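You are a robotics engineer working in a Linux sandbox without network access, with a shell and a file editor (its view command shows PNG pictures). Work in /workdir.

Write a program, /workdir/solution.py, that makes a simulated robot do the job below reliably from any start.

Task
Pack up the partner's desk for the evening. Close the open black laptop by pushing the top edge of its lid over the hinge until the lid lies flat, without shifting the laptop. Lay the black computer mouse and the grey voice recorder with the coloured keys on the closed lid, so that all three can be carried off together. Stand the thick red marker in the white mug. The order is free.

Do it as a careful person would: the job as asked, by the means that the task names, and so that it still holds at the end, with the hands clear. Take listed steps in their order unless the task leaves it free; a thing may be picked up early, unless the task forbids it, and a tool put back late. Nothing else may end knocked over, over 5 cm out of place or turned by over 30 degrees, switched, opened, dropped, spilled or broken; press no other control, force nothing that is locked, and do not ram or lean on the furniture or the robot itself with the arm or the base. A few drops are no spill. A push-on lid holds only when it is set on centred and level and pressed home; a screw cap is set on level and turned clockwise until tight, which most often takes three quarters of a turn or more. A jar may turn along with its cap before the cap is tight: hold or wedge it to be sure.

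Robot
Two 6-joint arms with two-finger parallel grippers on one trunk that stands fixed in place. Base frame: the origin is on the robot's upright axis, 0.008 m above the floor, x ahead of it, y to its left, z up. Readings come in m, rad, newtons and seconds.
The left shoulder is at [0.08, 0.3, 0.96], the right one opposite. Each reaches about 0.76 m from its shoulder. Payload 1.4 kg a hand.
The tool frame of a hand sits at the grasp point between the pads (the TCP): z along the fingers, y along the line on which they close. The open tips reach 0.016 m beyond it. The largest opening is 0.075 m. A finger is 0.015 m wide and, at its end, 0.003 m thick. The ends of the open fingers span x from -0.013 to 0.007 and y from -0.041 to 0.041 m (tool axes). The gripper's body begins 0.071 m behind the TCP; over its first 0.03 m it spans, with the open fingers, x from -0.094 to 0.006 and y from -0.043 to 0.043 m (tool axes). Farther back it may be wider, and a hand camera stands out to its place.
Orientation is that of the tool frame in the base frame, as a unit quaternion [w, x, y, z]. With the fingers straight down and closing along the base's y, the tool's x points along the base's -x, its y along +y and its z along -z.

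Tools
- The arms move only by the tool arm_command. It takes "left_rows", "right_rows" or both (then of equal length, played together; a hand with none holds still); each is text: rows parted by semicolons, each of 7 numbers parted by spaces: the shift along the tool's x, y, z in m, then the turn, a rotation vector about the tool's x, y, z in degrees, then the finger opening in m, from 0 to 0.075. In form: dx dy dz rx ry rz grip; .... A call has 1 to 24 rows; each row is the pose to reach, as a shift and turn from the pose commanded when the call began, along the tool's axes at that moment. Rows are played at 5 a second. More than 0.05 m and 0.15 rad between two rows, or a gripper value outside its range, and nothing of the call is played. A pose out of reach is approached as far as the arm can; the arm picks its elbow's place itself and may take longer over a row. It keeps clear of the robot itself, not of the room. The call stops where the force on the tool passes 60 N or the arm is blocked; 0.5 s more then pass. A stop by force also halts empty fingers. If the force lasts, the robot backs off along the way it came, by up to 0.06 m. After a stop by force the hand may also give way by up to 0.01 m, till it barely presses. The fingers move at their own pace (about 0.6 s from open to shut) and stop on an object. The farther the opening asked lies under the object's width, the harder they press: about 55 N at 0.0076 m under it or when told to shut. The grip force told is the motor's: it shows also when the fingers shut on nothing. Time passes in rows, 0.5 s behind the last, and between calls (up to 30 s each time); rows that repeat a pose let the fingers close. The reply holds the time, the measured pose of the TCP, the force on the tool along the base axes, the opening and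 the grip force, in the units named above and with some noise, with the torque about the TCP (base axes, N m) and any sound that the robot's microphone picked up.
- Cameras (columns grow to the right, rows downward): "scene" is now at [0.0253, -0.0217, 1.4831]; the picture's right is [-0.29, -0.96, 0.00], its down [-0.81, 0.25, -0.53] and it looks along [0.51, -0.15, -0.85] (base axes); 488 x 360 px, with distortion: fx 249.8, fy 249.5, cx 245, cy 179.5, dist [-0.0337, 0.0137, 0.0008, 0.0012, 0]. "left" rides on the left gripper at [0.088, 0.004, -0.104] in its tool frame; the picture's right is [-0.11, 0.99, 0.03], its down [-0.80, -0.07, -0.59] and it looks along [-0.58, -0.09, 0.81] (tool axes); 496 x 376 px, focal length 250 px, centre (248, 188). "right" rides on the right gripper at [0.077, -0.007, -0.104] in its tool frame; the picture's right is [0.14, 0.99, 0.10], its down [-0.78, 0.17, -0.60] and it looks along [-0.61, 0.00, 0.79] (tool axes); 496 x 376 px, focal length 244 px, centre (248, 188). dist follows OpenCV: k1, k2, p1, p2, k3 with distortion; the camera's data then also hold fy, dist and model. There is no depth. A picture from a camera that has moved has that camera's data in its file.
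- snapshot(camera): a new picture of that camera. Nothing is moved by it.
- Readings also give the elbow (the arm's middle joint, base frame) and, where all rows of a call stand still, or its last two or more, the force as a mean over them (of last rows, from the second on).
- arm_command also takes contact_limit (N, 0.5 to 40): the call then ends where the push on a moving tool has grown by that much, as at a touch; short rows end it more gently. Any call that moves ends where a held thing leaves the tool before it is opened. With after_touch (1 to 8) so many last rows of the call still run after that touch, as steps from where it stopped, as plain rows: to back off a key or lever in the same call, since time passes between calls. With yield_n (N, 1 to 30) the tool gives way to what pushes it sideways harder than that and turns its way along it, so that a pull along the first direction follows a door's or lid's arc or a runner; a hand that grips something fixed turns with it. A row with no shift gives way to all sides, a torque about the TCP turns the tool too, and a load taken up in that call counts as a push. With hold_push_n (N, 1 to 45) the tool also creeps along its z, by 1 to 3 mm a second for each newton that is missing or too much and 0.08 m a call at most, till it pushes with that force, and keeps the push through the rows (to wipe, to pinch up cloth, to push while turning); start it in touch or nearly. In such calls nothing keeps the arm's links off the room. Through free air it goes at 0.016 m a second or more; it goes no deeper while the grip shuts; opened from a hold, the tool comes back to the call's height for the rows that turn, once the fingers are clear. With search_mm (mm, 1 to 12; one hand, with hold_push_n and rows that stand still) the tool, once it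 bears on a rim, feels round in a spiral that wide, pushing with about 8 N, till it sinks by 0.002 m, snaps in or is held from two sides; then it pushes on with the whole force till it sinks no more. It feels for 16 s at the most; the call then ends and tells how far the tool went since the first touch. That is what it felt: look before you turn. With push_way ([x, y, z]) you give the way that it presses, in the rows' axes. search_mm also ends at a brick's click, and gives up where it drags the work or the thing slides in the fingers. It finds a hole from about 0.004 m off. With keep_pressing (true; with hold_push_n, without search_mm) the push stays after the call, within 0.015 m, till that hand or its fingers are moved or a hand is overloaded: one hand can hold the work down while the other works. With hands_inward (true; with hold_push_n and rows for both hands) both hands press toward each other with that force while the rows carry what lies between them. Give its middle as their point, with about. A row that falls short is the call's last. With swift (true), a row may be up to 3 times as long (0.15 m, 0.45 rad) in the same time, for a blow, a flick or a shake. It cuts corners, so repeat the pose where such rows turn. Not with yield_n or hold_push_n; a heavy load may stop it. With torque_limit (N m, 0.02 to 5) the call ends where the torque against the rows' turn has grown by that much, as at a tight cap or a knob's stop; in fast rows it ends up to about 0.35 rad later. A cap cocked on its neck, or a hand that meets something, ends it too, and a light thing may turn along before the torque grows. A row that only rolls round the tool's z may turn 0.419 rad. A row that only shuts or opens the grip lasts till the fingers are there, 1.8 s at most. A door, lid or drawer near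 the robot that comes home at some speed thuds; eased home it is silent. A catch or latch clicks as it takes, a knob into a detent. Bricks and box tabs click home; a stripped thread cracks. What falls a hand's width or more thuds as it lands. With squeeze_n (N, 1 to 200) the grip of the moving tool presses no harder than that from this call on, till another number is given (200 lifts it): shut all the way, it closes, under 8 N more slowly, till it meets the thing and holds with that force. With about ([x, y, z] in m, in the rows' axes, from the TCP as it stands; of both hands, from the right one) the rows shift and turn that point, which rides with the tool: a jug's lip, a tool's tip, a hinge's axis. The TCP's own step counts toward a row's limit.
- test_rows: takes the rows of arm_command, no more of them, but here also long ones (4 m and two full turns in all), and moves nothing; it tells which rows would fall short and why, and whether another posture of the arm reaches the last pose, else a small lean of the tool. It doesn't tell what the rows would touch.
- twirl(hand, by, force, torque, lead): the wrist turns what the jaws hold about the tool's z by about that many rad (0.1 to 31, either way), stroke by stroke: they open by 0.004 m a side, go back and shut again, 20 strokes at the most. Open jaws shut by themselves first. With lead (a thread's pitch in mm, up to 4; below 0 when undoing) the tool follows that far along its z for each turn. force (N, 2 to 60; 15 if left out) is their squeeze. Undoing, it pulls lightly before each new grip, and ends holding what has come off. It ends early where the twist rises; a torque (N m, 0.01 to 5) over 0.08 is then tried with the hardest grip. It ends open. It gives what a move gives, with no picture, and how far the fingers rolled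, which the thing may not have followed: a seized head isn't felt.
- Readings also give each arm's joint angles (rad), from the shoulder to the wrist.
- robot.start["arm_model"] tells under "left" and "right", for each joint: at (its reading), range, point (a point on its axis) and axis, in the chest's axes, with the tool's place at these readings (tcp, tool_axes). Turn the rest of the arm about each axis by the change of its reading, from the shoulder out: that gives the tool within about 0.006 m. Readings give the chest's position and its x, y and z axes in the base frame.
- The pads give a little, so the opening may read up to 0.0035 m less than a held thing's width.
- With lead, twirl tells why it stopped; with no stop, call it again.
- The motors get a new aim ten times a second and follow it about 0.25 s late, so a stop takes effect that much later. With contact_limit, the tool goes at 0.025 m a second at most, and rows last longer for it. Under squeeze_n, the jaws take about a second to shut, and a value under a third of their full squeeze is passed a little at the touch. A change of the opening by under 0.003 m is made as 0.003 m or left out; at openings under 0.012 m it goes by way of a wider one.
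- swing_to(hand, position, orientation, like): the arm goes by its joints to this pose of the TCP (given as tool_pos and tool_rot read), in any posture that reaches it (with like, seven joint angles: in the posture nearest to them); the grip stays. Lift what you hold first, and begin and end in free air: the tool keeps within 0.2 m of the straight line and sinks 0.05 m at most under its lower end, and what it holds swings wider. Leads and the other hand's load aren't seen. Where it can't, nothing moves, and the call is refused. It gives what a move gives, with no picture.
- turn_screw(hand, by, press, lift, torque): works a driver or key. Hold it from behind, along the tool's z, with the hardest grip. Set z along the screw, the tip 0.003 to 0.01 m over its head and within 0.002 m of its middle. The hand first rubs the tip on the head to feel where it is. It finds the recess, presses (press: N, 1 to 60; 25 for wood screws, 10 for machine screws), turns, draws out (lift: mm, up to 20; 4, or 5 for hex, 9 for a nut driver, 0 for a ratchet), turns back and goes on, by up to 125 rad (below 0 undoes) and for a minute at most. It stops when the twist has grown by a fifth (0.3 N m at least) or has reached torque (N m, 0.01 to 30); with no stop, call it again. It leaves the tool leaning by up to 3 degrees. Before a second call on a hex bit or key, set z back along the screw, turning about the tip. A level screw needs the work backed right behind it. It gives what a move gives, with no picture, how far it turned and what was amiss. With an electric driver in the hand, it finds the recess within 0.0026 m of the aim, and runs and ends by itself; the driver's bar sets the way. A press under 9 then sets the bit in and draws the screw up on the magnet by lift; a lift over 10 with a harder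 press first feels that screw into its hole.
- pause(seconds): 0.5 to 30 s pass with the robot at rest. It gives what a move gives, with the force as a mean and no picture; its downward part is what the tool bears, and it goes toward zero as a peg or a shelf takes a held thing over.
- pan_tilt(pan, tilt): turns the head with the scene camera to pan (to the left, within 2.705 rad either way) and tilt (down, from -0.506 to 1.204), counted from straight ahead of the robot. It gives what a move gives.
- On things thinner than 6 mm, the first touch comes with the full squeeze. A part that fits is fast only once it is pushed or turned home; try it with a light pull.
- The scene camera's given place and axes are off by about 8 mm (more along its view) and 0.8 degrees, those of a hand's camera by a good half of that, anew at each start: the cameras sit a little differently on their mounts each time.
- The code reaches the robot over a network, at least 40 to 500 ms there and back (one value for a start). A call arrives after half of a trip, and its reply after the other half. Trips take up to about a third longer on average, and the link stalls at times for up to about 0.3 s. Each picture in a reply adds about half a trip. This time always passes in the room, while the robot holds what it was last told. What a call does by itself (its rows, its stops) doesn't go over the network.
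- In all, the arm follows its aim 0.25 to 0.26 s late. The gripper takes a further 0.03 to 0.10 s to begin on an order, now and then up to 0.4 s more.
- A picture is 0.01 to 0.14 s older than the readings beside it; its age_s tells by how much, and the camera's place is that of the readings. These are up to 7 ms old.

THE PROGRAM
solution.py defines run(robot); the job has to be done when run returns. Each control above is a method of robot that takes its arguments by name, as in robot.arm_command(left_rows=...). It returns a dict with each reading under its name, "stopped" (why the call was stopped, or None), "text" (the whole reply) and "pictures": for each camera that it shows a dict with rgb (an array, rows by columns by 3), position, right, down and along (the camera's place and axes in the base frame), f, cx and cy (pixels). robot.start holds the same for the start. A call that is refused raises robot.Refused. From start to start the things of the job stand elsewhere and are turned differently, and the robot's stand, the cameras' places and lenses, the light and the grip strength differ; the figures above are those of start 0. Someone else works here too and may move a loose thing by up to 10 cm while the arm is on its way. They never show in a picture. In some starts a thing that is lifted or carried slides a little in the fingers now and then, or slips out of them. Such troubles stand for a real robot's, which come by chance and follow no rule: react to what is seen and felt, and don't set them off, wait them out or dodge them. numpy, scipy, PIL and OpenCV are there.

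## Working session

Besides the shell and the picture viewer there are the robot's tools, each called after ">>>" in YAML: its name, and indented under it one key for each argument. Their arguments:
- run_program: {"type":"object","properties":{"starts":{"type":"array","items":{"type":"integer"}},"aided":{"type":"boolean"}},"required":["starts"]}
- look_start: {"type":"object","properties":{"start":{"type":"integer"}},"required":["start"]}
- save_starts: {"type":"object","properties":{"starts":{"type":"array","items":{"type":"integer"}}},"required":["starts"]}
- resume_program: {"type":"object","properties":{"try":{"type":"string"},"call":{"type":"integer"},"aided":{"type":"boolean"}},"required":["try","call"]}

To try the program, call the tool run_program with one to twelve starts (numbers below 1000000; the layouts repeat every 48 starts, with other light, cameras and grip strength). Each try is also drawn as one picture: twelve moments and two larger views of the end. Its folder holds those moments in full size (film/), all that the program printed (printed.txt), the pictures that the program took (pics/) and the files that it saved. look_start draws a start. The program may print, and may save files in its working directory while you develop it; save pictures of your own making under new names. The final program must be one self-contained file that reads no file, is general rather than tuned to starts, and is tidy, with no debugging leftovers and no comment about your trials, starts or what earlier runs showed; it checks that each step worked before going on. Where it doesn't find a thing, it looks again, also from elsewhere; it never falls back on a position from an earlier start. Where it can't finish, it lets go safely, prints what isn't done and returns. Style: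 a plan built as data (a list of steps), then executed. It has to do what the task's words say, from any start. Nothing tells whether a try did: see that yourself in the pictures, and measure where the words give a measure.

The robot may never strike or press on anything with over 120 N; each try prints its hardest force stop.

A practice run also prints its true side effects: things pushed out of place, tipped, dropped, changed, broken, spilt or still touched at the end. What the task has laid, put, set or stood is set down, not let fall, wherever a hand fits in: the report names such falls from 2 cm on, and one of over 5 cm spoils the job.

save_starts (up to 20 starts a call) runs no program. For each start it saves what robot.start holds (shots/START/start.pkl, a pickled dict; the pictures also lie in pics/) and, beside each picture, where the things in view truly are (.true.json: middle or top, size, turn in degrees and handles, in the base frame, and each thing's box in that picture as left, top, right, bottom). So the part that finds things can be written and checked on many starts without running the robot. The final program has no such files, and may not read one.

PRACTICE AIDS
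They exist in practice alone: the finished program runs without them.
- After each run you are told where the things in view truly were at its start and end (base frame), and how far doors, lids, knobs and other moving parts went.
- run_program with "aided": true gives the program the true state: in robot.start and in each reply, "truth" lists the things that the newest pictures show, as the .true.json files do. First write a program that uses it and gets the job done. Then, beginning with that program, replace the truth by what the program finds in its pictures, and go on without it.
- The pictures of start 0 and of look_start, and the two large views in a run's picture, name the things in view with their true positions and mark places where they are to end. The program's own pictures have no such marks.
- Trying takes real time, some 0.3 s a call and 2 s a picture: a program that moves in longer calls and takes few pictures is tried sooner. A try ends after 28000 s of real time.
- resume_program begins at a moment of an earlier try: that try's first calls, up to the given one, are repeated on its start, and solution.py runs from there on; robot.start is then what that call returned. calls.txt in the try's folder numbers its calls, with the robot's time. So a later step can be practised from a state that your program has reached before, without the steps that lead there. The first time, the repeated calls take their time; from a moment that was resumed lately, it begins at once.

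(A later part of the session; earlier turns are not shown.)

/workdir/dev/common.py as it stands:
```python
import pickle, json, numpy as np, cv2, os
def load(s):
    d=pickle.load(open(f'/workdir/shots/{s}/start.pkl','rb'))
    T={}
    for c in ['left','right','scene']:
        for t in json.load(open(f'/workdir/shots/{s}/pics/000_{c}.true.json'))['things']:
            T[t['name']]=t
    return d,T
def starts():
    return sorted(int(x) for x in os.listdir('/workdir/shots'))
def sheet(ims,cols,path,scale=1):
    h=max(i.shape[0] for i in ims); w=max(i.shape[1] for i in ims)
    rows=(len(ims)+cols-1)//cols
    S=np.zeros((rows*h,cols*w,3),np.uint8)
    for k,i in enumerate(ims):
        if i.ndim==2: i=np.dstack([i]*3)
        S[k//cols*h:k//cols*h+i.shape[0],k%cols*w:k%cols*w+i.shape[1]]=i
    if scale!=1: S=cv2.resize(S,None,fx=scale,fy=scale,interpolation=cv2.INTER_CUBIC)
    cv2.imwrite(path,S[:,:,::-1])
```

View /tmp/a.png

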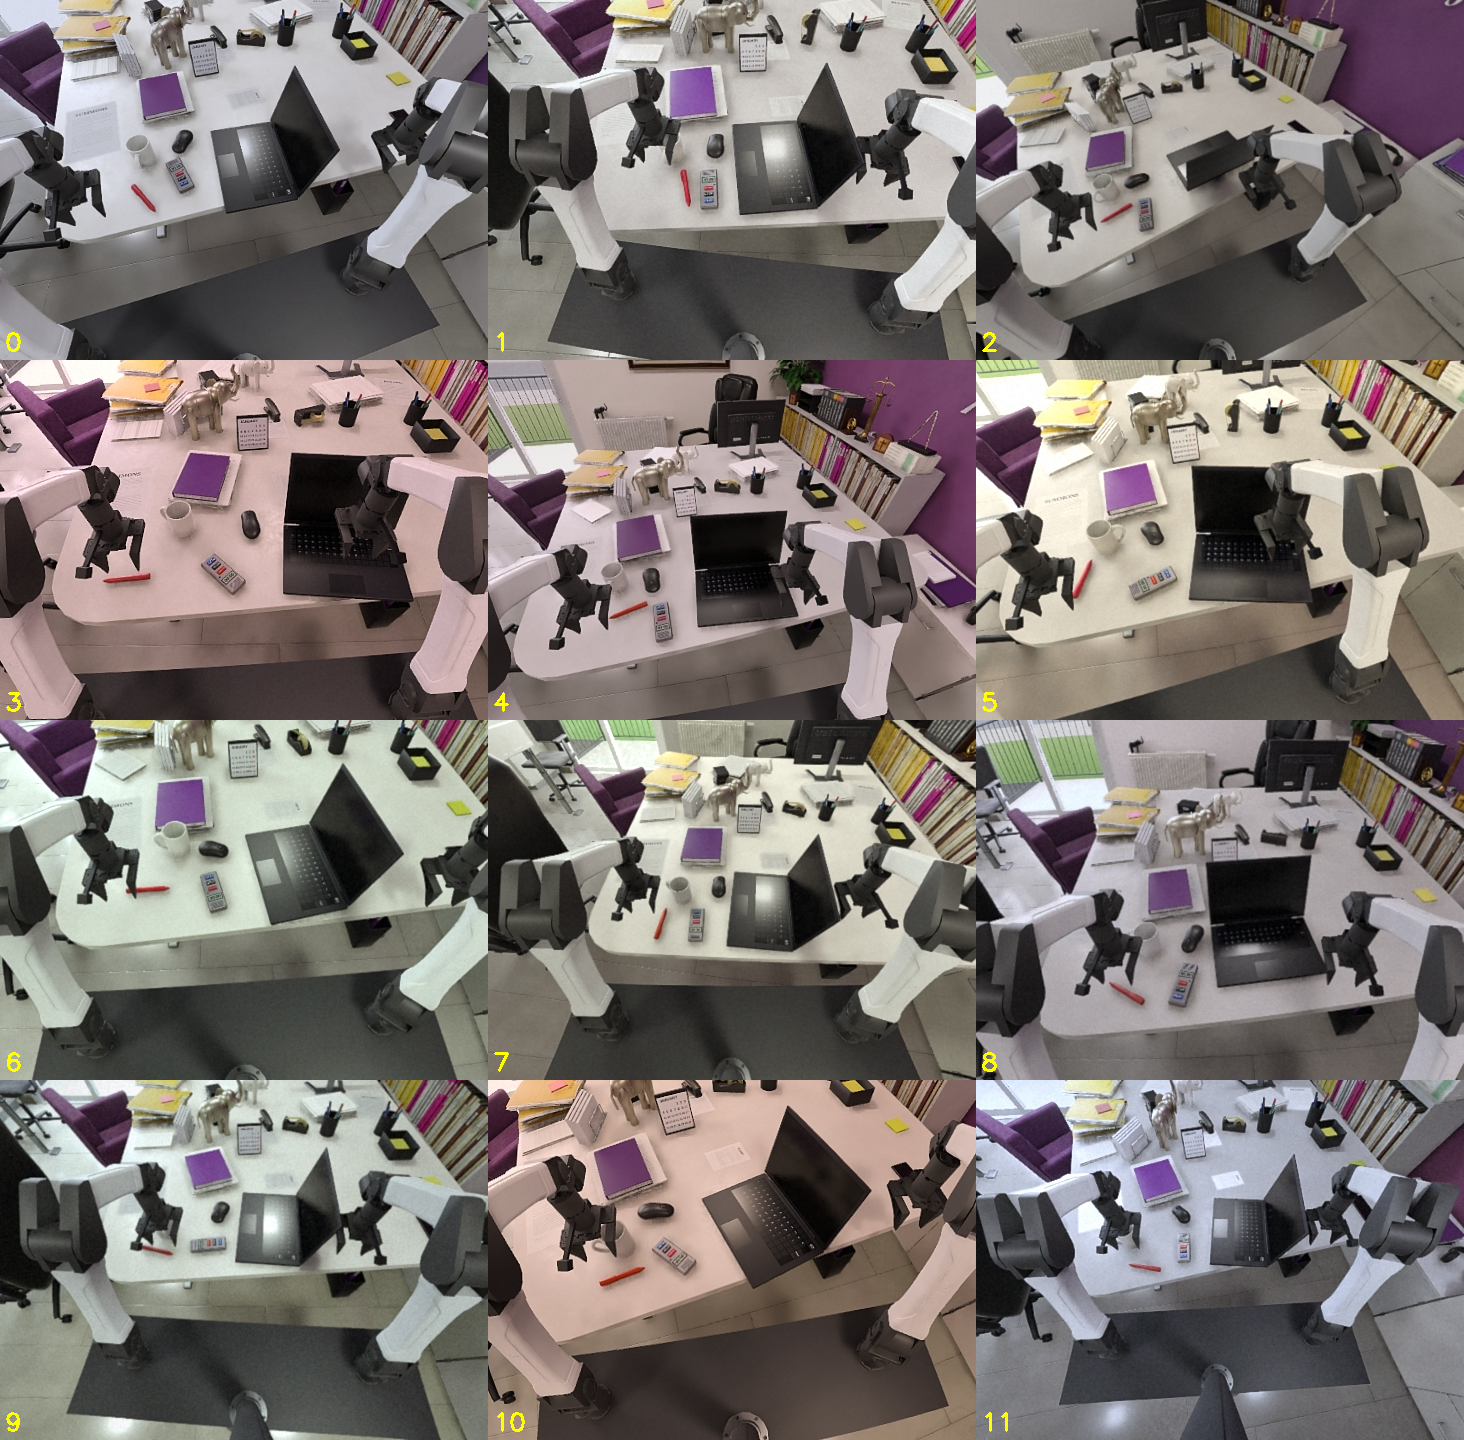

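View /tmp/b.png

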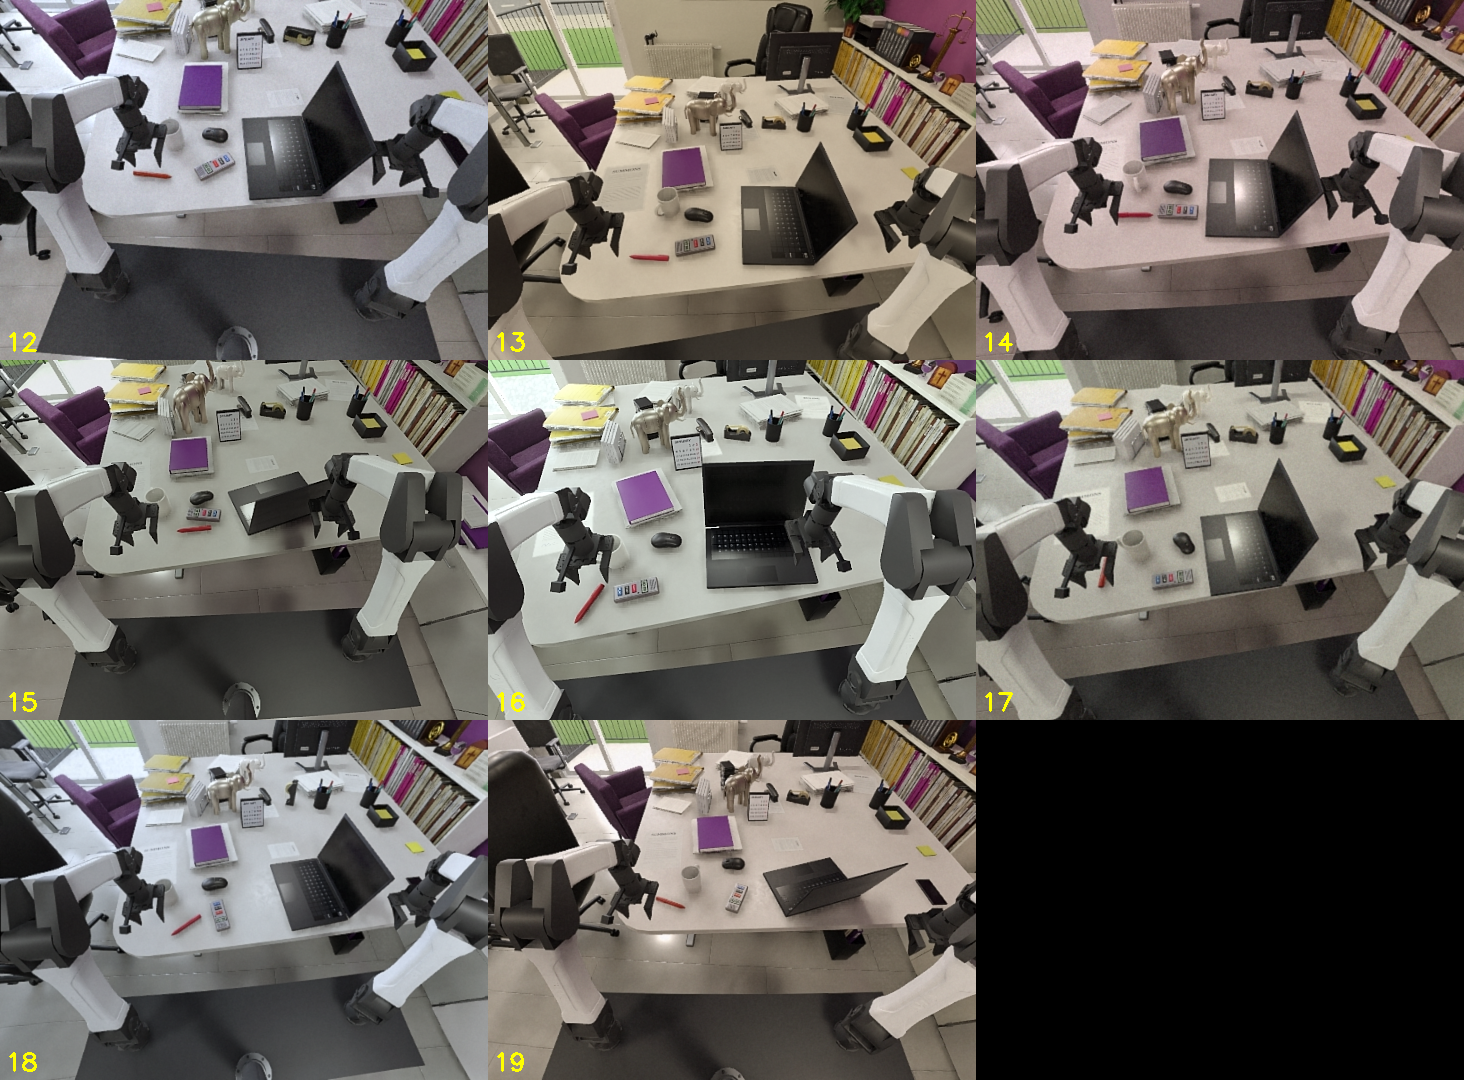

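>>> save_starts:
  starts: [20,21,22,23,24,25,26,27,28,29,30,31,32,33,34,35]

```text
shots/20: start.pkl, pics/000_scene.true.json, pics/000_right.true.json, pics/000_left.true.json
shots/21: start.pkl, pics/000_scene.true.json, pics/000_right.true.json, pics/000_left.true.json
shots/22: start.pkl, pics/000_scene.true.json, pics/000_right.true.json, pics/000_left.true.json
shots/23: start.pkl, pics/000_scene.true.json, pics/000_right.true.json, pics/000_left.true.json
shots/24: start.pkl, pics/000_scene.true.json, pics/000_right.true.json, pics/000_left.true.json
shots/25: start.pkl, pics/000_scene.true.json, pics/000_right.true.json, pics/000_left.true.json
shots/26: start.pkl, pics/000_scene.true.json, pics/000_right.true.json, pics/000_left.true.json
shots/27: start.pkl, pics/000_scene.true.json, pics/000_right.true.json, pics/000_left.true.json
shots/28: start.pkl, pics/000_scene.true.json, pics/000_right.true.json, pics/000_left.true.json
shots/29: start.pkl, pics/000_scene.true.json, pics/000_right.true.json, pics/000_left.true.json
shots/30: start.pkl, pics/000_scene.true.json, pics/000_right.true.json, pics/000_left.true.json
shots/31: start.pkl, pics/000_scene.true.json, pics/000_right.true.json, pics/000_left.true.json
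shots/32: start.pkl, pics/000_scene.true.json, pics/000_right.true.json, pics/000_left.true.json
shots/33: start.pkl, pics/000_scene.true.json, pics/000_right.true.json, pics/000_left.true.json
shots/34: start.pkl, pics/000_scene.true.json, pics/000_right.true.json, pics/000_left.true.json
shots/35: start.pkl, pics/000_scene.true.json, pics/000_right.true.json, pics/000_left.true.json
```

```bash
cd /workdir/dev; python3 -c "
from common import *
ims=[]
for s in starts():
    if s<20: continue
    d,T=load(s)
    im=d['pictures']['scene']['rgb'].copy(); cv2.putText(im,str(s),(5,350),0,0.8,(255,255,0),2); ims.append(im)
    print(s,'L',np.round(d['left_tool_pos'],2),'R',np.round(d['right_tool_pos'],2), 'lid',T['partner laptop lid']['now'],T['partner laptop lid']['handles'])
    print('   ',' | '.join('%s %s %s %s'%(n[-5:],T[n]['centre'],T[n]['yaw'],T[n]['tilt'] or '') if n in T else n+' none' for n in ['partner laptop','computer mouse','voice recorder','marker','mug']))
sheet(ims,4,'/tmp/a.png')
"
```

```text
20 L [0.4  0.3  0.89] R [ 0.31 -0.3   0.88] lid 105.0 [[0.622, -0.314, 0.999]]
    aptop [0.694, -0.148, 0.761] 157.0  | mouse [0.569, 0.156, 0.772] -26.0  | order [0.424, -0.011, 0.764] 125.0  | arker [0.28, 0.197, 0.762] 89.0  | mug [0.46, 0.21, 0.801] -56.0 
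21 L [0.39 0.3  0.89] R [ 0.4  -0.3   0.88] lid 105.0 [[0.714, -0.216, 0.991]]
    aptop [0.576, -0.099, 0.753] -130.0  | mouse [0.633, 0.208, 0.765] -70.0  | order [0.478, 0.187, 0.757] -105.0  | arker [0.492, 0.392, 0.755] -179.0  | mug [0.631, 0.365, 0.793] 101.0 
22 L [0.39 0.3  0.89] R [ 0.31 -0.3   0.88] lid 105.0 [[0.6, -0.226, 0.997]]
    aptop [0.549, -0.052, 0.758] -164.0  | mouse [0.568, 0.236, 0.769] -119.0  | order [0.426, 0.17, 0.762] -117.0  | arker [0.413, 0.447, 0.76] -63.0  | mug [0.521, 0.376, 0.798] 98.0 
23 L [0.39 0.3  0.89] R [ 0.4  -0.3   0.88] lid 105.0 [[0.499, -0.236, 0.986]]
    aptop [0.485, -0.055, 0.748] -176.0  | mouse [0.561, 0.157, 0.759] -143.0  | order [0.34, 0.161, 0.751] -152.0  | arker [0.398, 0.388, 0.749] 151.0  | mug [0.517, 0.279, 0.788] -1.0 
24 L [0.4  0.3  0.89] R [ 0.38 -0.41  0.88] lid 105.0 [[0.475, -0.285, 0.99]]
    aptop [0.478, -0.104, 0.752] 179.0  | mouse [0.59, 0.108, 0.764] -90.0  | order [0.428, 0.086, 0.756] -110.0  | arker [0.424, 0.326, 0.754] -60.0  | mug [0.563, 0.239, 0.792] -150.0 
25 L [0.4  0.3  0.89] R [ 0.38 -0.41  0.88] lid 103.9 [[0.318, -0.172, 1.003]]
    aptop [0.445, -0.05, 0.764] 134.0  | mouse [0.623, 0.089, 0.774] -48.0  | order [0.468, 0.17, 0.767] -137.0  | arker [0.61, 0.321, 0.765] 76.0  | mug [0.676, 0.211, 0.804] 118.0 
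26 L [0.4  0.3  0.88] R [ 0.4  -0.3   0.88] lid 103.4 [[0.668, -0.2, 0.988]]
    aptop [0.495, -0.173, 0.749] -99.0  | mouse [0.645, 0.114, 0.762] -12.0  | order [0.469, 0.096, 0.752] 69.0  | arker [0.472, 0.242, 0.75] -69.0  | mug [0.581, 0.28, 0.789] -100.0 
27 L [0.4  0.3  0.89] R [ 0.34 -0.53  0.9 ] lid 105.0 [[0.51, -0.331, 1.003]]
    aptop [0.531, -0.151, 0.765] 173.0  | mouse [0.601, 0.122, 0.776] 116.0  | order [0.441, 0.105, 0.769] -90.0  | arker [0.466, 0.352, 0.767] -122.0  | mug [0.561, 0.248, 0.805] -1.0 
28 L [0.4  0.3  0.89] R [ 0.38 -0.41  0.88] lid 104.2 [[0.545, -0.289, 1.003]]
    aptop [0.563, -0.113, 0.764] 174.0  | mouse [0.628, 0.088, 0.777] 145.0  | order [0.414, 0.163, 0.768] -131.0  | arker [0.507, 0.332, 0.766] -37.0  | mug [0.654, 0.229, 0.804] 84.0 
29 L [0.4  0.3  0.89] R [ 0.3  -0.56  0.89] lid 105.0 [[0.518, -0.424, 1.0]]
    aptop [0.518, -0.243, 0.762] -180.0  | mouse [0.611, 0.072, 0.774] 163.0  | order [0.461, 0.123, 0.766] 169.0  | arker [0.481, 0.337, 0.764] -116.0  | mug [0.622, 0.19, 0.802] 23.0 
30 L [0.4  0.3  0.89] R [ 0.31 -0.3   0.88] lid 105.0 [[0.615, -0.285, 0.993]]
    aptop [0.588, -0.106, 0.755] -171.0  | mouse [0.676, 0.112, 0.766] -158.0  | order [0.549, 0.114, 0.758] -160.0  | arker [0.531, 0.259, 0.756] 30.0  | mug [0.536, 0.365, 0.795] 77.0 
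31 L [0.4  0.3  0.89] R [ 0.4  -0.3   0.88] lid 100.6 [[0.711, -0.201, 1.003]]
    aptop [0.707, -0.037, 0.761] -179.0  | mouse [0.618, 0.207, 0.773] -44.0  | order [0.423, 0.105, 0.764] -37.0  | arker [0.377, 0.328, 0.762] 76.0  | mug [0.45, 0.247, 0.801] -153.0 
32 L [0.4  0.3  0.88] R [ 0.4  -0.3   0.88] lid 103.9 [[0.618, -0.271, 0.989]]
    aptop [0.442, -0.279, 0.75] -88.0  | mouse [0.571, 0.053, 0.761] -48.0  | order [0.366, -0.021, 0.753] 93.0  | arker [0.4, 0.294, 0.751] 43.0  | mug [0.561, 0.211, 0.79] 146.0 
33 L [0.4  0.3  0.89] R [ 0.31 -0.3   0.88] lid 105.0 [[0.451, -0.272, 0.997]]
    aptop [0.628, -0.235, 0.759] 102.0  | mouse [0.724, 0.098, 0.772] 130.0  | order [0.549, 0.128, 0.763] -90.0  | arker [0.532, 0.271, 0.761] -36.0  | mug [0.735, 0.224, 0.799] -107.0 
34 L [0.4  0.3  0.89] R [ 0.39 -0.3   0.89] lid 105.0 [[0.674, -0.317, 1.005]]
    aptop [0.619, -0.145, 0.767] -162.0  | mouse [0.694, 0.134, 0.779] -167.0  | order [0.555, 0.097, 0.771] -59.0  | arker [0.519, 0.324, 0.769] 23.0  | mug [0.652, 0.298, 0.807] -20.0 
35 L [0.4  0.3  0.89] R [ 0.38 -0.41  0.89] lid 105.0 [[0.499, -0.298, 0.989]]
    aptop [0.523, -0.117, 0.753] 173.0 1 | mouse [0.57, 0.118, 0.763] -7.0  | order [0.45, 0.118, 0.756] 80.0  | arker [0.39, 0.408, 0.754] -78.0  | mug [0.576, 0.268, 0.793] -106.0 
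```

View /tmp/a.png

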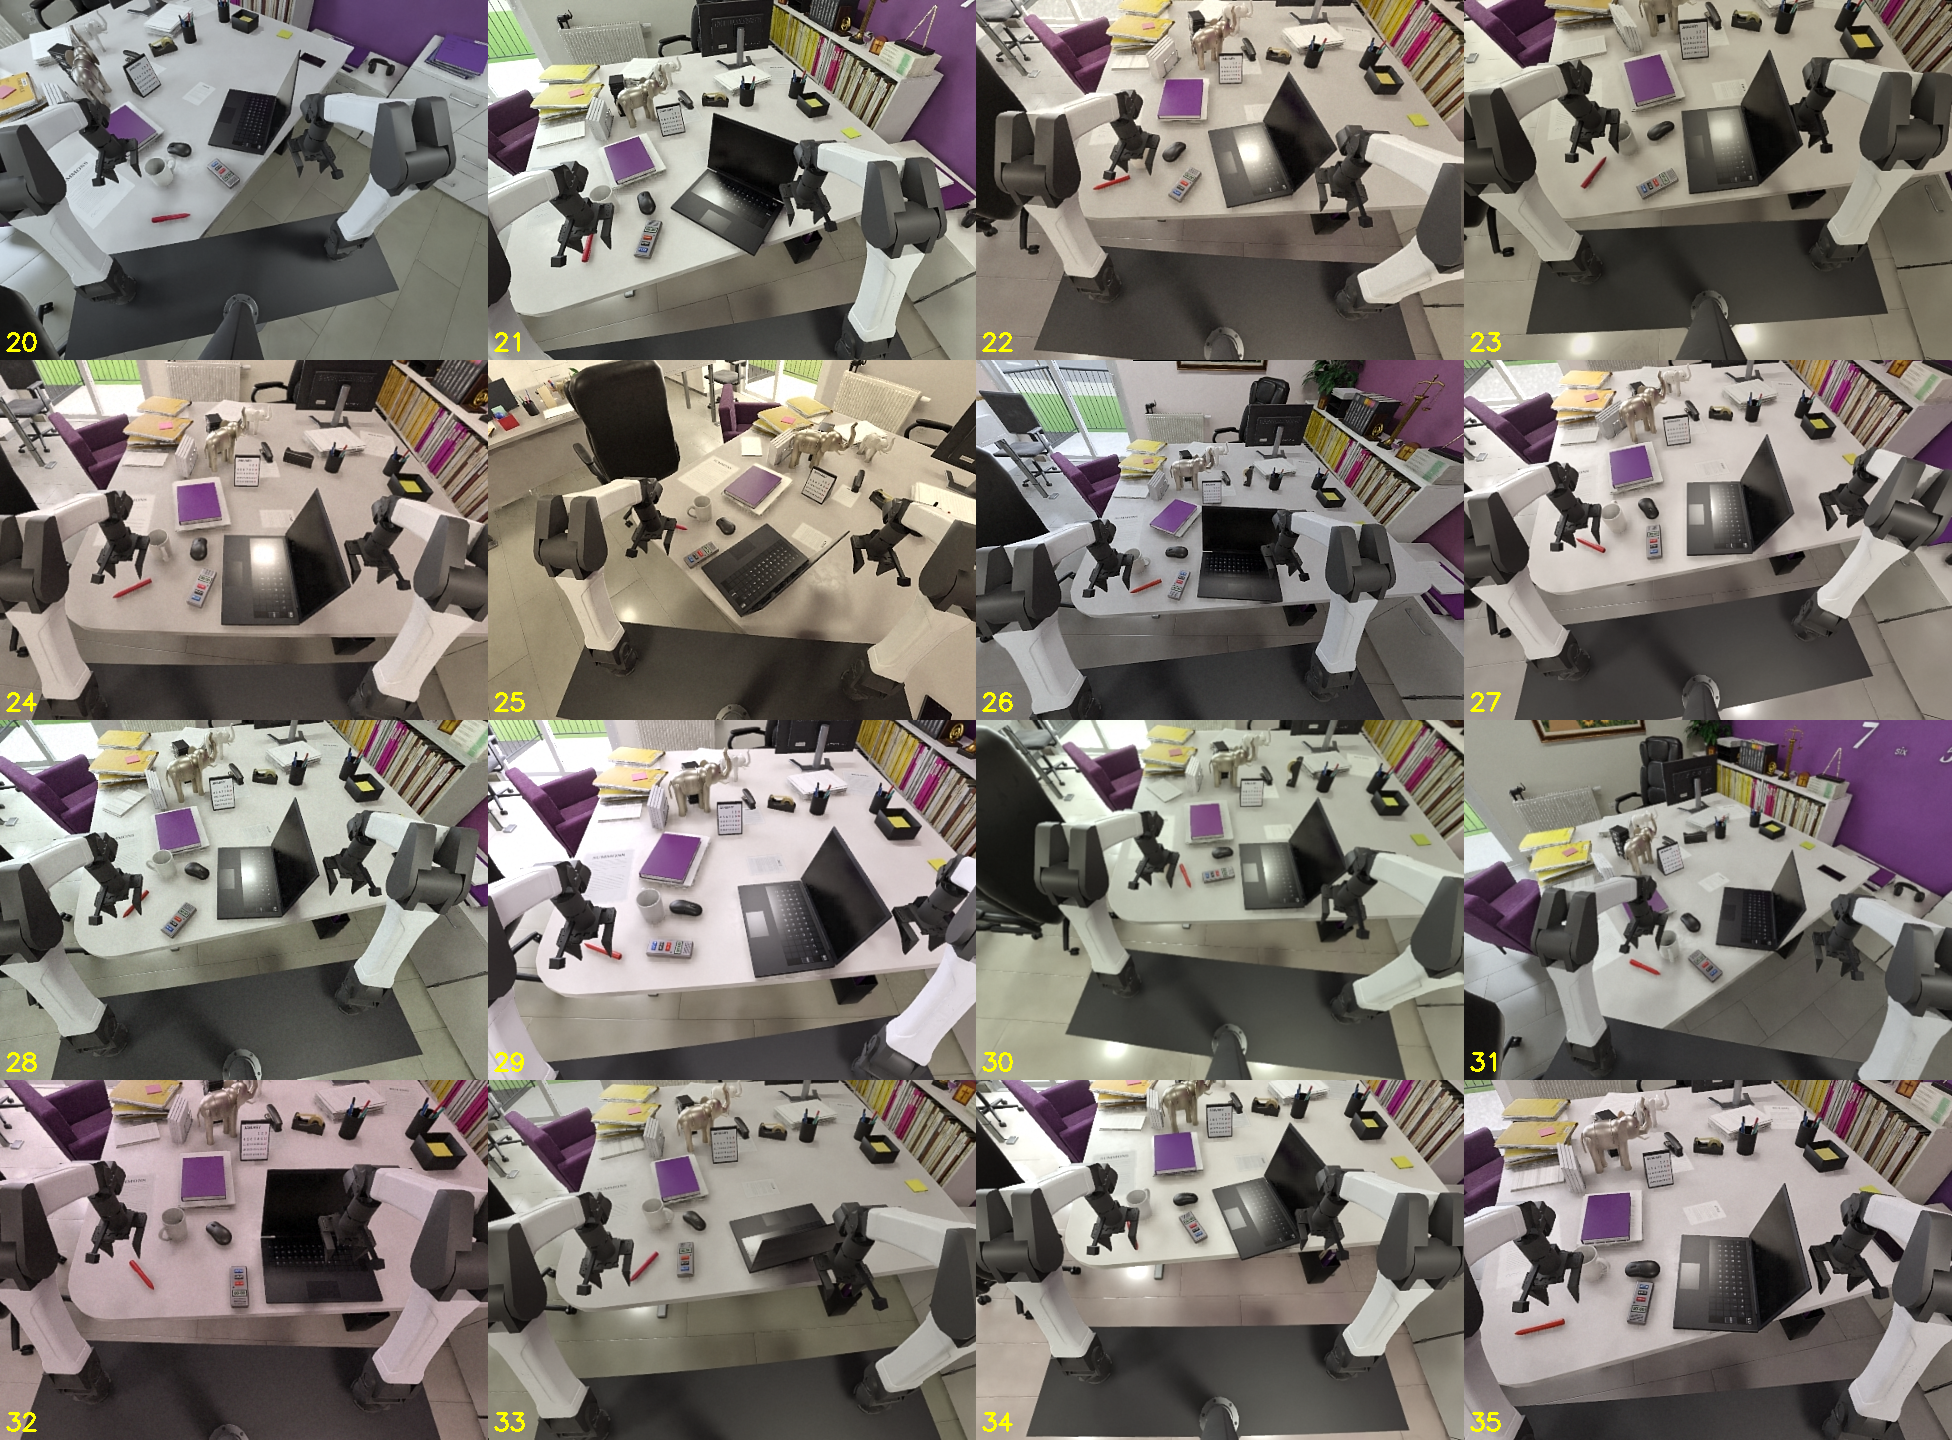

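```bash
cd /workdir/dev; cat > kin.py <<'E'
import numpy as np
import cv2
from scipy.spatial.transform import Rotation

UP = np.array([0.0, 0.0, 1.0])


def unit(v):
    v = np.asarray(v, float)
    return v / np.maximum(np.linalg.norm(v, axis=-1, keepdims=True), 1e-12)


def dot(a, b):
    return np.sum(a * b, axis=-1)


def wrap(angle, period=2 * np.pi):
    return (angle + period / 2) % period - period / 2


def heading(angle):
    angle = np.asarray(angle, float)
    return np.stack([np.cos(angle), np.sin(angle), np.zeros_like(angle)], axis=-1)


def turn(vector):
    return Rotation.from_rotvec(vector).as_matrix()


def turn_vector(matrix):
    return Rotation.from_matrix(matrix).as_rotvec()


class Kinematics:
    """Closed-form model of one arm: a yaw joint, three pitch joints, a sideways joint and a roll."""

    MOVING = [0, 1, 3, 4, 5, 6]

    def __init__(self, model, chest):
        point = np.array(model["point"])[self.MOVING] + chest
        axis = np.array(model["axis"])[self.MOVING]
        tcp, rot = np.array(model["tcp"]) + chest, np.array(model["tool_axes"]).T
        wrist = point[5] + axis[5] * dot(point[4] - point[5], axis[5])
        self.base = np.array([point[0, 0], point[0, 1], point[1, 2]])
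        self.offset = np.linalg.norm(point[1] - self.base)
        self.links = [np.linalg.norm(b - a) for a, b in zip(point[1:4], [point[2], point[3], wrist])]
        self.wrist_in_tool = rot.T @ (wrist - tcp)
        angles = self.solve(tcp, rot)[0]
        across = heading(angles[0] + np.pi / 2)
        own_axes = [UP, across, across, across, unit(np.cross(across, rot[:, 2])), rot[:, 2]]
        self.sign = np.sign(dot(axis, np.array(own_axes)))
        self.zero = np.array(model["at"])[self.MOVING] - self.sign * angles
        ends = (np.array(model["range"])[self.MOVING] - self.zero[:, None]) * self.sign[:, None]
        self.low, self.high = ends.min(axis=1), ends.max(axis=1)

    def solve(self, pos, rot):
        """Angles for tool poses, and the length that the arm has to spare."""
        upper, fore, neck = self.links
        wrist = pos + rot @ self.wrist_in_tool - self.base
        yaw = np.arctan2(wrist[..., 1], wrist[..., 0])
        out, across = heading(yaw), heading(yaw + np.pi / 2)
        z = rot[..., 2]
        side = -np.arcsin(np.clip(dot(z, across), -1, 1))
        pitch = np.arctan2(-z[..., 2], dot(z, out))
        side_axis = unit(np.cross(across, z))
        roll = np.arctan2(-dot(side_axis, rot[..., 1]), dot(side_axis, rot[..., 0]))
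        r = np.hypot(wrist[..., 0], wrist[..., 1]) - self.offset - neck * np.cos(pitch)
        h = wrist[..., 2] + neck * np.sin(pitch)
        span = np.hypot(r, h)
        elbow = np.arccos(np.clip((span ** 2 - upper ** 2 - fore ** 2) / (2 * upper * fore), -1, 1))
        shoulder = -np.arctan2(h, r) - np.arctan2(fore * np.sin(elbow), upper + fore * np.cos(elbow))
        angles = np.stack([yaw, shoulder, elbow, wrap(pitch - shoulder - elbow), side, roll], axis=-1)
        return angles, upper + fore - span

    def chain(self, angles):
        """Shoulder, elbow, last pitch joint and wrist point."""
        out = heading(angles[..., 0])
        points = [self.base + self.offset * out]
        pitches = np.cumsum(angles[..., 1:4], axis=-1)
        for k, length in enumerate(self.links):
            pitch = pitches[..., k, None]
            points.append(points[-1] + length * (np.cos(pitch) * out - np.sin(pitch) * UP))
        return np.stack(points, axis=-2)

    def pose(self, angles):
        chain = self.chain(angles)
        neck = unit(chain[..., 3, :] - chain[..., 2, :])
        across = heading(angles[..., 0] + np.pi / 2)
        side, roll = angles[..., 4, None], angles[..., 5, None]
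        z = np.cos(side) * neck - np.sin(side) * across
        side_axis = np.cross(across, neck)
        x = np.cos(roll) * side_axis + np.sin(roll) * np.cross(z, side_axis)
        rot = np.stack([x, np.cross(z, x), z], axis=-1)
        return chain[..., 3, :] - rot @ self.wrist_in_tool, rot

    def from_readings(self, readings):
        return (np.array(readings)[self.MOVING] - self.zero) * self.sign

    def to_readings(self, angles):
        readings = np.zeros(7)
        readings[self.MOVING] = self.zero + self.sign * angles
        return readings
E
python3 -c "
from common import *
from kin import *
np.set_printoptions(precision=4,suppress=True)
for s in [0,1,19]:
  d,T=load(s)
  for h in ['left','right']:
    k=Kinematics(d['arm_model'][h],np.array(d['chest position']))
    print(h,k.base,k.offset,np.array(k.links),k.wrist_in_tool,k.sign,k.zero)
    a=k.from_readings(d[h+'_joint angles']); p,R=k.pose(a)
    q=d[h+'_tool_rot']; R2=Rotation.from_quat(q,scalar_first=True).as_matrix()
    print('  ',a,p-d[h+'_tool_pos'],turn_vector(R@R2.T), k.solve(p,R)[0]-a)
print(k.low,k.high)
a=np.random.uniform(k.low,k.high,(5,6)); a[:,1]=-1;a[:,2]=1.2; print(k.solve(*k.pose(a))[0]-a)
ims=[]
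for s in [1,2,3,4,5,6]:
  d,T=load(s); ims.append(d['pictures']['left']['rgb'])
  for h in ['left','right']:
    c=d['pictures'][h];R=Rotation.from_quat(d[h+'_tool_rot'],scalar_first=True).as_matrix()
    print(s,h,R.T@(c['position']-d[h+'_tool_pos']),R.T@c['along'],c['f'],c['rgb'].shape,c.get('dist'), d['pictures']['scene']['f'])
sheet(ims,3,'/tmp/a.png')
"
```

```text
left [0.0601 0.3001 0.96  ] 0.020000249998437525 [0.264  0.2522 0.0739] [-0.044   0.     -0.1663] [-1.  1.  1.  1. -1. -1.] [ 0.0001  1.5707  0.2403 -0.24    1.5708  0.    ]
   [ 0.0051 -1.1067  1.3777  1.312  -0.0052  0.005 ] [-0.     -0.      0.0003] [-0.0009  0.0003 -0.    ] [-0. -0. -0.  0.  0. -0.]
right [ 0.0601 -0.2999  0.96  ] 0.01998099096641605 [0.264  0.2522 0.074 ] [-0.0441 -0.     -0.1663] [1. 1. 1. 1. 1. 1.] [ 0.0001  1.5703  0.2408 -0.2403  1.5708 -0.    ]
   [-0.7231 -1.1073  1.3582  1.2943 -0.0038 -0.717 ] [-0.0001  0.0002 -0.0005] [ 0.002   0.0002 -0.    ] [ 0.  0. -0.  0. -0.  0.]
left [0.0602 0.3    0.96  ] 0.020000249998437532 [0.264  0.2523 0.0741] [-0.0441 -0.     -0.1663] [-1.  1.  1.  1. -1. -1.] [-0.      1.5709  0.2403 -0.2404  1.5708  0.    ]
   [-0.002  -1.1069  1.3827  1.2964 -0.0072  0.005 ] [ 0.0002 -0.      0.0002] [ 0.0012 -0.0006  0.001 ] [ 0.  0. -0.  0. -0. -0.]
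right [ 0.0602 -0.3     0.96  ] 0.020000249998437532 [0.264  0.2522 0.074 ] [-0.044  -0.0001 -0.1663] [1. 1. 1. 1. 1. 1.] [ 0.0001  1.571   0.24   -0.2401  1.5708  0.0001]
   [ 0.0019 -1.103   1.388   1.2961  0.0052 -0.0031] [-0.0001 -0.0001 -0.0001] [ 0.0008  0.0023 -0.0029] [ 0.  0.  0. -0.  0. -0.]
left [0.0598 0.3    0.96  ] 0.020000999975001245 [0.2639 0.2522 0.074 ] [-0.0439  0.0001 -0.1662] [-1.  1.  1.  1. -1. -1.] [ 0.      1.5709  0.2402 -0.2403  1.5708  0.0001]
   [-0.007  -1.1069  1.3898  1.2873 -0.0072  0.0051] [-0.0003  0.0001  0.0001] [-0.0008  0.0013 -0.0001] [-0. -0.  0.  0. -0. -0.]
right [ 0.0598 -0.3     0.96  ] 0.020039211561336458 [0.264  0.2522 0.074 ] [-0.0439 -0.     -0.1663] [1. 1. 1. 1. 1. 1.] [ 0.      1.571   0.2401 -0.2402  1.5707  0.0001]
   [-0.841  -1.114   1.3989  1.2772  0.0123 -0.8381] [-0.0008  0.      0.0001] [-0.0007  0.0014 -0.001 ] [ 0.  0.  0. -0.  0.  0.]
[-2.5831 -3.1068 -0.2052 -1.2957 -1.5358 -2.0596] [3.0194 0.4885 2.8142 1.7761 1.536  2.0594]
[[ 0.  0. -0.  0. -0.  0.]
 [ 0. -0.  0.  0. -0.  0.]
 [ 0. -0.  0. -0. -0.  0.]
 [ 0.  0. -0. -0. -0.  0.]
 [ 0. -0. -0.  0.  0.  0.]]
1 left [ 0.0824  0.0055 -0.102 ] [-0.569  -0.0508  0.8208] 228.8 (376, 496, 3) None 261.4
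1 right [ 0.0797 -0.0129 -0.1029] [-0.6372  0.1157  0.762 ] 210.6 (376, 496, 3) None 261.4
2 left [ 0.086   0.0069 -0.1032] [-0.5862 -0.035   0.8095] 212.2 (376, 496, 3) None 202.2
2 right [ 0.0831 -0.0078 -0.1072] [-0.6389  0.0381  0.7684] 214.1 (376, 496, 3) None 202.2
3 left [ 0.0827  0.008  -0.105 ] [-0.5537 -0.0972  0.8269] 201.8 (376, 496, 3) None 277.2
3 right [ 0.087  -0.0057 -0.1031] [-0.629   0.0755  0.7737] 250.1 (376, 496, 3) None 277.2
4 left [ 0.084   0.015  -0.1046] [-0.66   -0.0239  0.7509] 217.9 (376, 496, 3) None 227.7
4 right [ 0.0824 -0.014  -0.1019] [-0.6336  0.1082  0.7661] 238.9 (376, 496, 3) None 227.7
5 left [ 0.0846  0.007  -0.1074] [-0.5663 -0.0361  0.8234] 248.8 (376, 496, 3) None 272.9
5 right [ 0.0824 -0.0138 -0.1029] [-0.6368  0.0042  0.771 ] 208.5 (376, 496, 3) None 272.9
6 left [ 0.085   0.0099 -0.1066] [-0.5409 -0.075   0.8378] 253.5 (376, 496, 3) None 271.8
6 right [ 0.077  -0.0085 -0.1026] [-0.6446  0.0634  0.762 ] 218.5 (376, 496, 3) None 271.8
```

View /tmp/a.png

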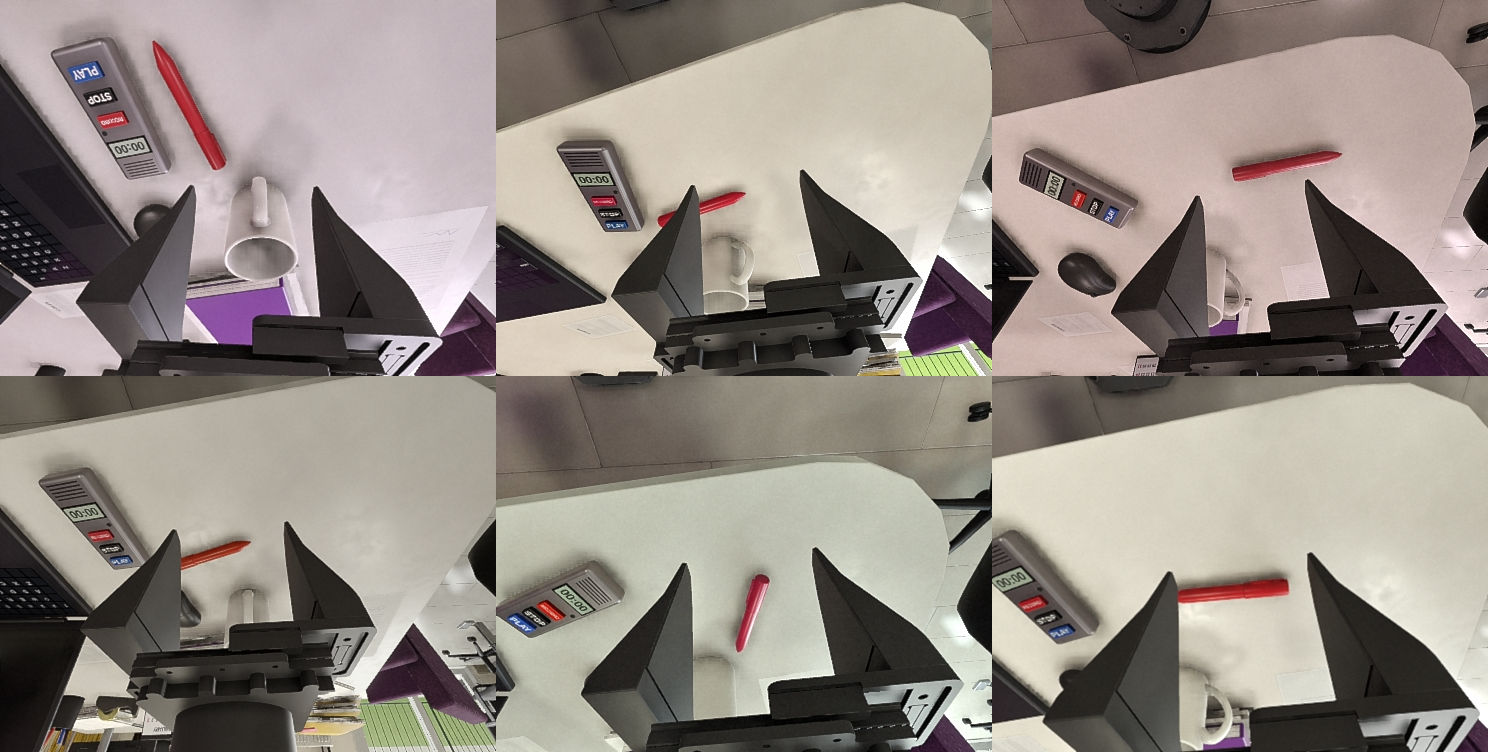

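```bash
cd /workdir/dev; cat > exp1.py <<'E'

import pickle
def quat(R): return [float(x) for x in Rotation.from_matrix(R).as_quat(scalar_first=True)]
def rotm(q): return Rotation.from_quat(q,scalar_first=True).as_matrix()
def run(robot):
    np.set_printoptions(precision=4,suppress=True)
    log=[('start',robot.start)]
    K={h:Kinematics(robot.start['arm_model'][h],np.array(robot.start['chest position'])) for h in ('left','right')}
    k=K['left']; S={}
    def show(tag,r,h='left'):
        log.append((tag,r)); S['r']=r
        p=np.array(r[h+'_tool_pos']);R=rotm(r[h+'_tool_rot'])
        print(tag,'t',r['time'],r['stopped'],'err',np.round((p-S['p'])*1000,1),np.round(np.degrees(turn_vector(R@S['R'].T)),1),'F',r[h+'_force'],r[h+'_width'],list(r['pictures']))
    def swing(p,R):
        a=k.solve(np.array(p),R)[0]
        r=robot.swing_to(hand='left',position=[float(x) for x in p],orientation=quat(R),like=[float(x) for x in k.to_readings(a)])
        S['p']=np.array(p);S['R']=R; show('swing',r); return r
    def move(p,R,g=0.075,tag='move',**kw):
        p=np.array(p); d=S['R'].T@(p-S['p']); w=turn_vector(S['R'].T@R)
        n=int(max(np.linalg.norm(d)/0.03,np.linalg.norm(w)/0.12))+1
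        rows=';'.join(' '.join('%.5f'%x for x in [*(d*i/n),*np.degrees(w*i/n),g]) for i in list(range(1,n+1))+[n])
        r=robot.arm_command(left_rows=rows,**kw); S['p']=p;S['R']=R; show(tag,r); return r
    D=np.diag([-1.,1,-1])
    r=swing([0.35,0.25,0.98],D); print(r['text']); print({a:type(b) for a,b in r.items()})
    r=robot.pan_tilt(pan=0.45,tilt=0.85); print(r['text'][-200:],list(r['pictures']))
    for yaw,side,roll,g in [(0.3,0,0,0.075),(0.3,0,1.57,0.075),(0.3,1.2,1.57,0.075),(0.3,1.2,0.8,0.075),(0.3,1.2,0,0.075),(0.3,1.2,-0.8,0.075),(0.3,1.2,-0.8,0.0),(0.3,1.2,-1.57,0.0),(0.3,1.2,-2.0,0.0),(0.3,1.2,0.8,0.0)]:
        p,R=k.pose(np.array([yaw,-1.8,1.75,0.1,side,roll]))
        swing(p,R); r=move(p,R,g)
        r=robot.snapshot(camera='scene'); log.append(('shape',r))
    print(r['text'], list(r))
    swing([0.40,0.30,0.92],D); r=move(S['p'],D); print(r['text'])
    for d in [(0,0,-0.03),(0.002,0,0),(0.002,0,0),(0.002,0,0),(0.004,0,0),(-0.004,0,0),(-0.004,0,0),(0,0.003,0),(0,0.003,0),(0,-0.003,0),(0,-0.003,0),(0,-0.003,0),(0,0,0.003),(0,0,0.003),(0,0,0.003),(0,0,-0.003),(0,0,-0.003),(0,-0.15,0),(0.08,0,0),(0,0.2,0),(-0.03,0,-0.1)]:
        move(S['p']+d,D,tag=str(d))
        if np.linalg.norm(d)>0.02: log.append(('hand',robot.snapshot(camera='left')))
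    r=move(S['p']+(0,0,-0.05),D,contact_limit=8,tag='touch'); print(r['text'])
    r=move(S['p'],D,tag='still')
    r=move(S['p']+(0,0,0.03),D,tag='up')
    print(robot.test_rows(left_rows='-0.3 0 0 0 0 0 0.07')['text'])
    pickle.dump(log,open('log.pkl','wb'))
E
cat kin.py exp1.py > ../solution.py
```

```text
(no output)
```

>>> run_program:
  starts: [0]
  aided: true

```text
start 0: the program ran to its end; ended at 62 s after 64 calls; force stops 0; side effects: none; picture: runs/004_start0/film.png
truly, at the start (base frame, m): partner laptop lid middle [0.522, -0.343, 0.879], turned to 105.0 degrees (shut 0.0, open 105.0); computer mouse middle [0.7, 0.03, 0.761], turned 54.0 degrees; partner laptop middle [0.535, -0.191, 0.749], turned 175.0 degrees; voice recorder middle [0.553, 0.064, 0.753], turned -77.0 degrees; marker middle [0.496, 0.194, 0.751], turned 28.0 degrees; mug middle [0.648, 0.178, 0.79], turned 171.0 degrees; voice recorder play key middle [0.506, 0.053, 0.766], slid to -0.0 (shut 0.0, open 0.002); voice recorder stop key middle [0.527, 0.059, 0.766], slid to -0.0 (shut 0.0, open 0.002); voice recorder record key middle [0.549, 0.064, 0.766], slid to -0.0 (shut 0.0, open 0.002); partner laptop power key middle [0.379, -0.275, 0.755], slid to -0.0 (shut 0.0, open 0.002); partner laptop print key middle [0.383, -0.222, 0.755], slid to -0.0 (shut 0.0, open 0.002); mobile phone middle [0.54, -0.866, 0.747], turned -90.0 degrees
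truly, at the end (base frame, m): partner laptop lid middle [0.522, -0.343, 0.879], turned to 105.0 degrees (shut 0.0, open 105.0); computer mouse middle [0.7, 0.03, 0.761], turned 54.0 degrees; partner laptop middle [0.535, -0.191, 0.749], turned 175.0 degrees; voice recorder middle [0.553, 0.064, 0.753], turned -77.0 degrees; marker middle [0.496, 0.194, 0.751], turned 28.0 degrees; mug middle [0.648, 0.178, 0.79], turned 171.0 degrees; voice recorder play key middle [0.506, 0.053, 0.766], slid to -0.0 (shut 0.0, open 0.002); voice recorder stop key middle [0.527, 0.059, 0.766], slid to -0.0 (shut 0.0, open 0.002); voice recorder record key middle [0.549, 0.064, 0.766], slid to -0.0 (shut 0.0, open 0.002); partner laptop power key middle [0.379, -0.275, 0.755], slid to -0.0 (shut 0.0, open 0.002); partner laptop print key middle [0.383, -0.222, 0.755], slid to -0.0 (shut 0.0, open 0.002); mobile phone middle [0.54, -0.866, 0.747], turned -90.0 degrees; summons sheet middle [0.884, 0.378, 0.743], its own corners [[0.731, 0.476, 0.743], [0.741, 0.266, 0.743], [1.038, 0.281, 0.743], [1.027, 0.49, 0.743]], 100% lying open
truly, parts that move: partner laptop lid turns from 0 (shut) to 105 (open) degrees: 105 at the start, 105 to 105 on the way, 105 at the end; voice recorder play key slides from 0 (shut) to 2 (open) mm: -0 at the start, -0 to -0 on the way, -0 at the end; voice recorder stop key slides from 0 (shut) to 2 (open) mm: -0 at the start, -0 to -0 on the way, -0 at the end; voice recorder record key slides from 0 (shut) to 2 (open) mm: -0 at the start, -0 to -0 on the way, -0 at the end; partner laptop power key slides from 0 (shut) to 2 (open) mm: -0 at the start, -0 to -0 on the way, -0 at the end; partner laptop print key slides from 0 (shut) to 2 (open) mm: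 -0 at the start, -0 to -0 on the way, -0 at the end
err [-0.8 -1.7 -3.2] [-0.1  0.5  0. ] F [4.2, 0.1, 0.9] 0.075 []
(0, 0.003, 0) t 39.8 None err [-0.8 -2.  -3. ] [-0.1  0.5  0.1] F [3.0, -0.5, -0.3] 0.075 []
(0, -0.003, 0) t 40.9 None err [-0.5  0.1 -3.2] [-0.1  0.5 -0.1] F [4.3, 0.6, -0.6] 0.075 []
(0, -0.003, 0) t 41.9 None err [-0.9  1.4 -3. ] [-0.1  0.5  0. ] F [3.5, 1.4, -0.7] 0.075 []
(0, -0.003, 0) t 43.1 None err [-0.9  1.2 -2.9] [-0.1  0.5 -0.1] F [3.3, 0.6, 0.1] 0.075 []
(0, 0, 0.003) t 44.1 None err [-2.3  1.  -5.4] [-0.1  0.8 -0.1] F [-0.7, -0.5, -2.8] 0.075 []
(0, 0, 0.003) t 45.2 None err [-2.2  1.2 -6.2] [-0.1  0.8 -0.1] F [-0.9, 0.7, -1.9] 0.075 []
(0, 0, 0.003) t 46.2 None err [-2.   1.1 -6. ] [-0.1  0.8 -0.1] F [0.8, 0.0, -2.2] 0.075 []
(0, 0, -0.003) t 47.2 None err [-1.   1.2 -3.3] [-0.1  0.6 -0.1] F [2.6, 0.2, -0.1] 0.075 []
(0, 0, -0.003) t 48.3 None err [ 0.5  0.9 -0.6] [-0.1  0.2 -0.1] F [2.2, 1.5, 0.0] 0.075 []
(0, -0.15, 0) t 50.3 None err [ 0.8 -0.7  1.1] [-0.7 -0.5 -0.3] F [-4.6, 1.9, -0.3] 0.075 []
(0.08, 0, 0) t 51.9 None err [ 1.6 -3.3  6.4] [-0.8 -1.   0.1] F [2.5, -1.4, 2.2] 0.075 []
(0, 0.2, 0) t 54.4 None err [-0.6 -0.1 -1.9] [0.1 0.1 0.3] F [-1.1, -0.4, -0.1] 0.075 []
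(-0.03, 0, -0.1) t 56.2 None err [ 1.8 -1.8  0.4] [ 0.2 -0.3  0.1] F [1.9, -0.8, 1.2] 0.075 []
touch t 59.2 None err [ 3.1 -1.5 15.1] [ 0.2 -0.9  0.1] F [-1.8, -0.3, 6.8] 0.0749 []
time: 59.2
left_tool_pos: [0.4551, 0.3455, 0.7581]
left_tool_rot: [0.008, -0.001, 1.0, 0.002]
left_force: [-1.8, -0.3, 6.8]
left_moment: [-0.13, -0.03, 0.03]
left_width: 0.0749
left_grasp_force: 0.1
left_joint angles: [-0.103, 0.871, 0.0, 1.487, 0.768, 1.573, -0.101]
left_elbow: [0.2811, 0.3231, 1.1299]
right_tool_pos: [0.3079, -0.5563, 0.8928]
right_tool_rot: [0.011, 0.003, 1.0, -0.008]
right_force: [0.3, -0.2, 0.4]
right_moment: [-0.02, -0.03, -0.04]
right_width: 0.075
right_grasp_force: 0.1
right_joint angles: [-0.723, 0.463, 0.0, 1.599, 1.054, 1.569, -0.717]
right_elbow: [0.1628, -0.391, 1.1962]
left joints allow a turn about the tool's z of: [1.92, -2.269]
chest position: [0.0, 0.0001, 0.96]
chest axes: [[1.0, 0.0, 0.0001], [0.0, 1.0, 0.0], [-0.0001, 0.0, 1.0]]
head pan, tilt: [0.452, 0.85]
still t 60.2 None err [ 3.1 -1.5 15.1] [ 0.2 -0.9  0.1] F [-2.3, -0.4, 6.1] 0.0749 []
up t 61.5 None err [-6.5 -2.2 -9.8] [-0.1  1.4  0.1] F [-0.3, -0.2, -2.5] 0.075 []
left hand would fall short: row 1 (row 1: the arm can't take that pose from this posture; short by 0.204 m and 0.0 rad; no clear posture reaches the last pose from here)
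```

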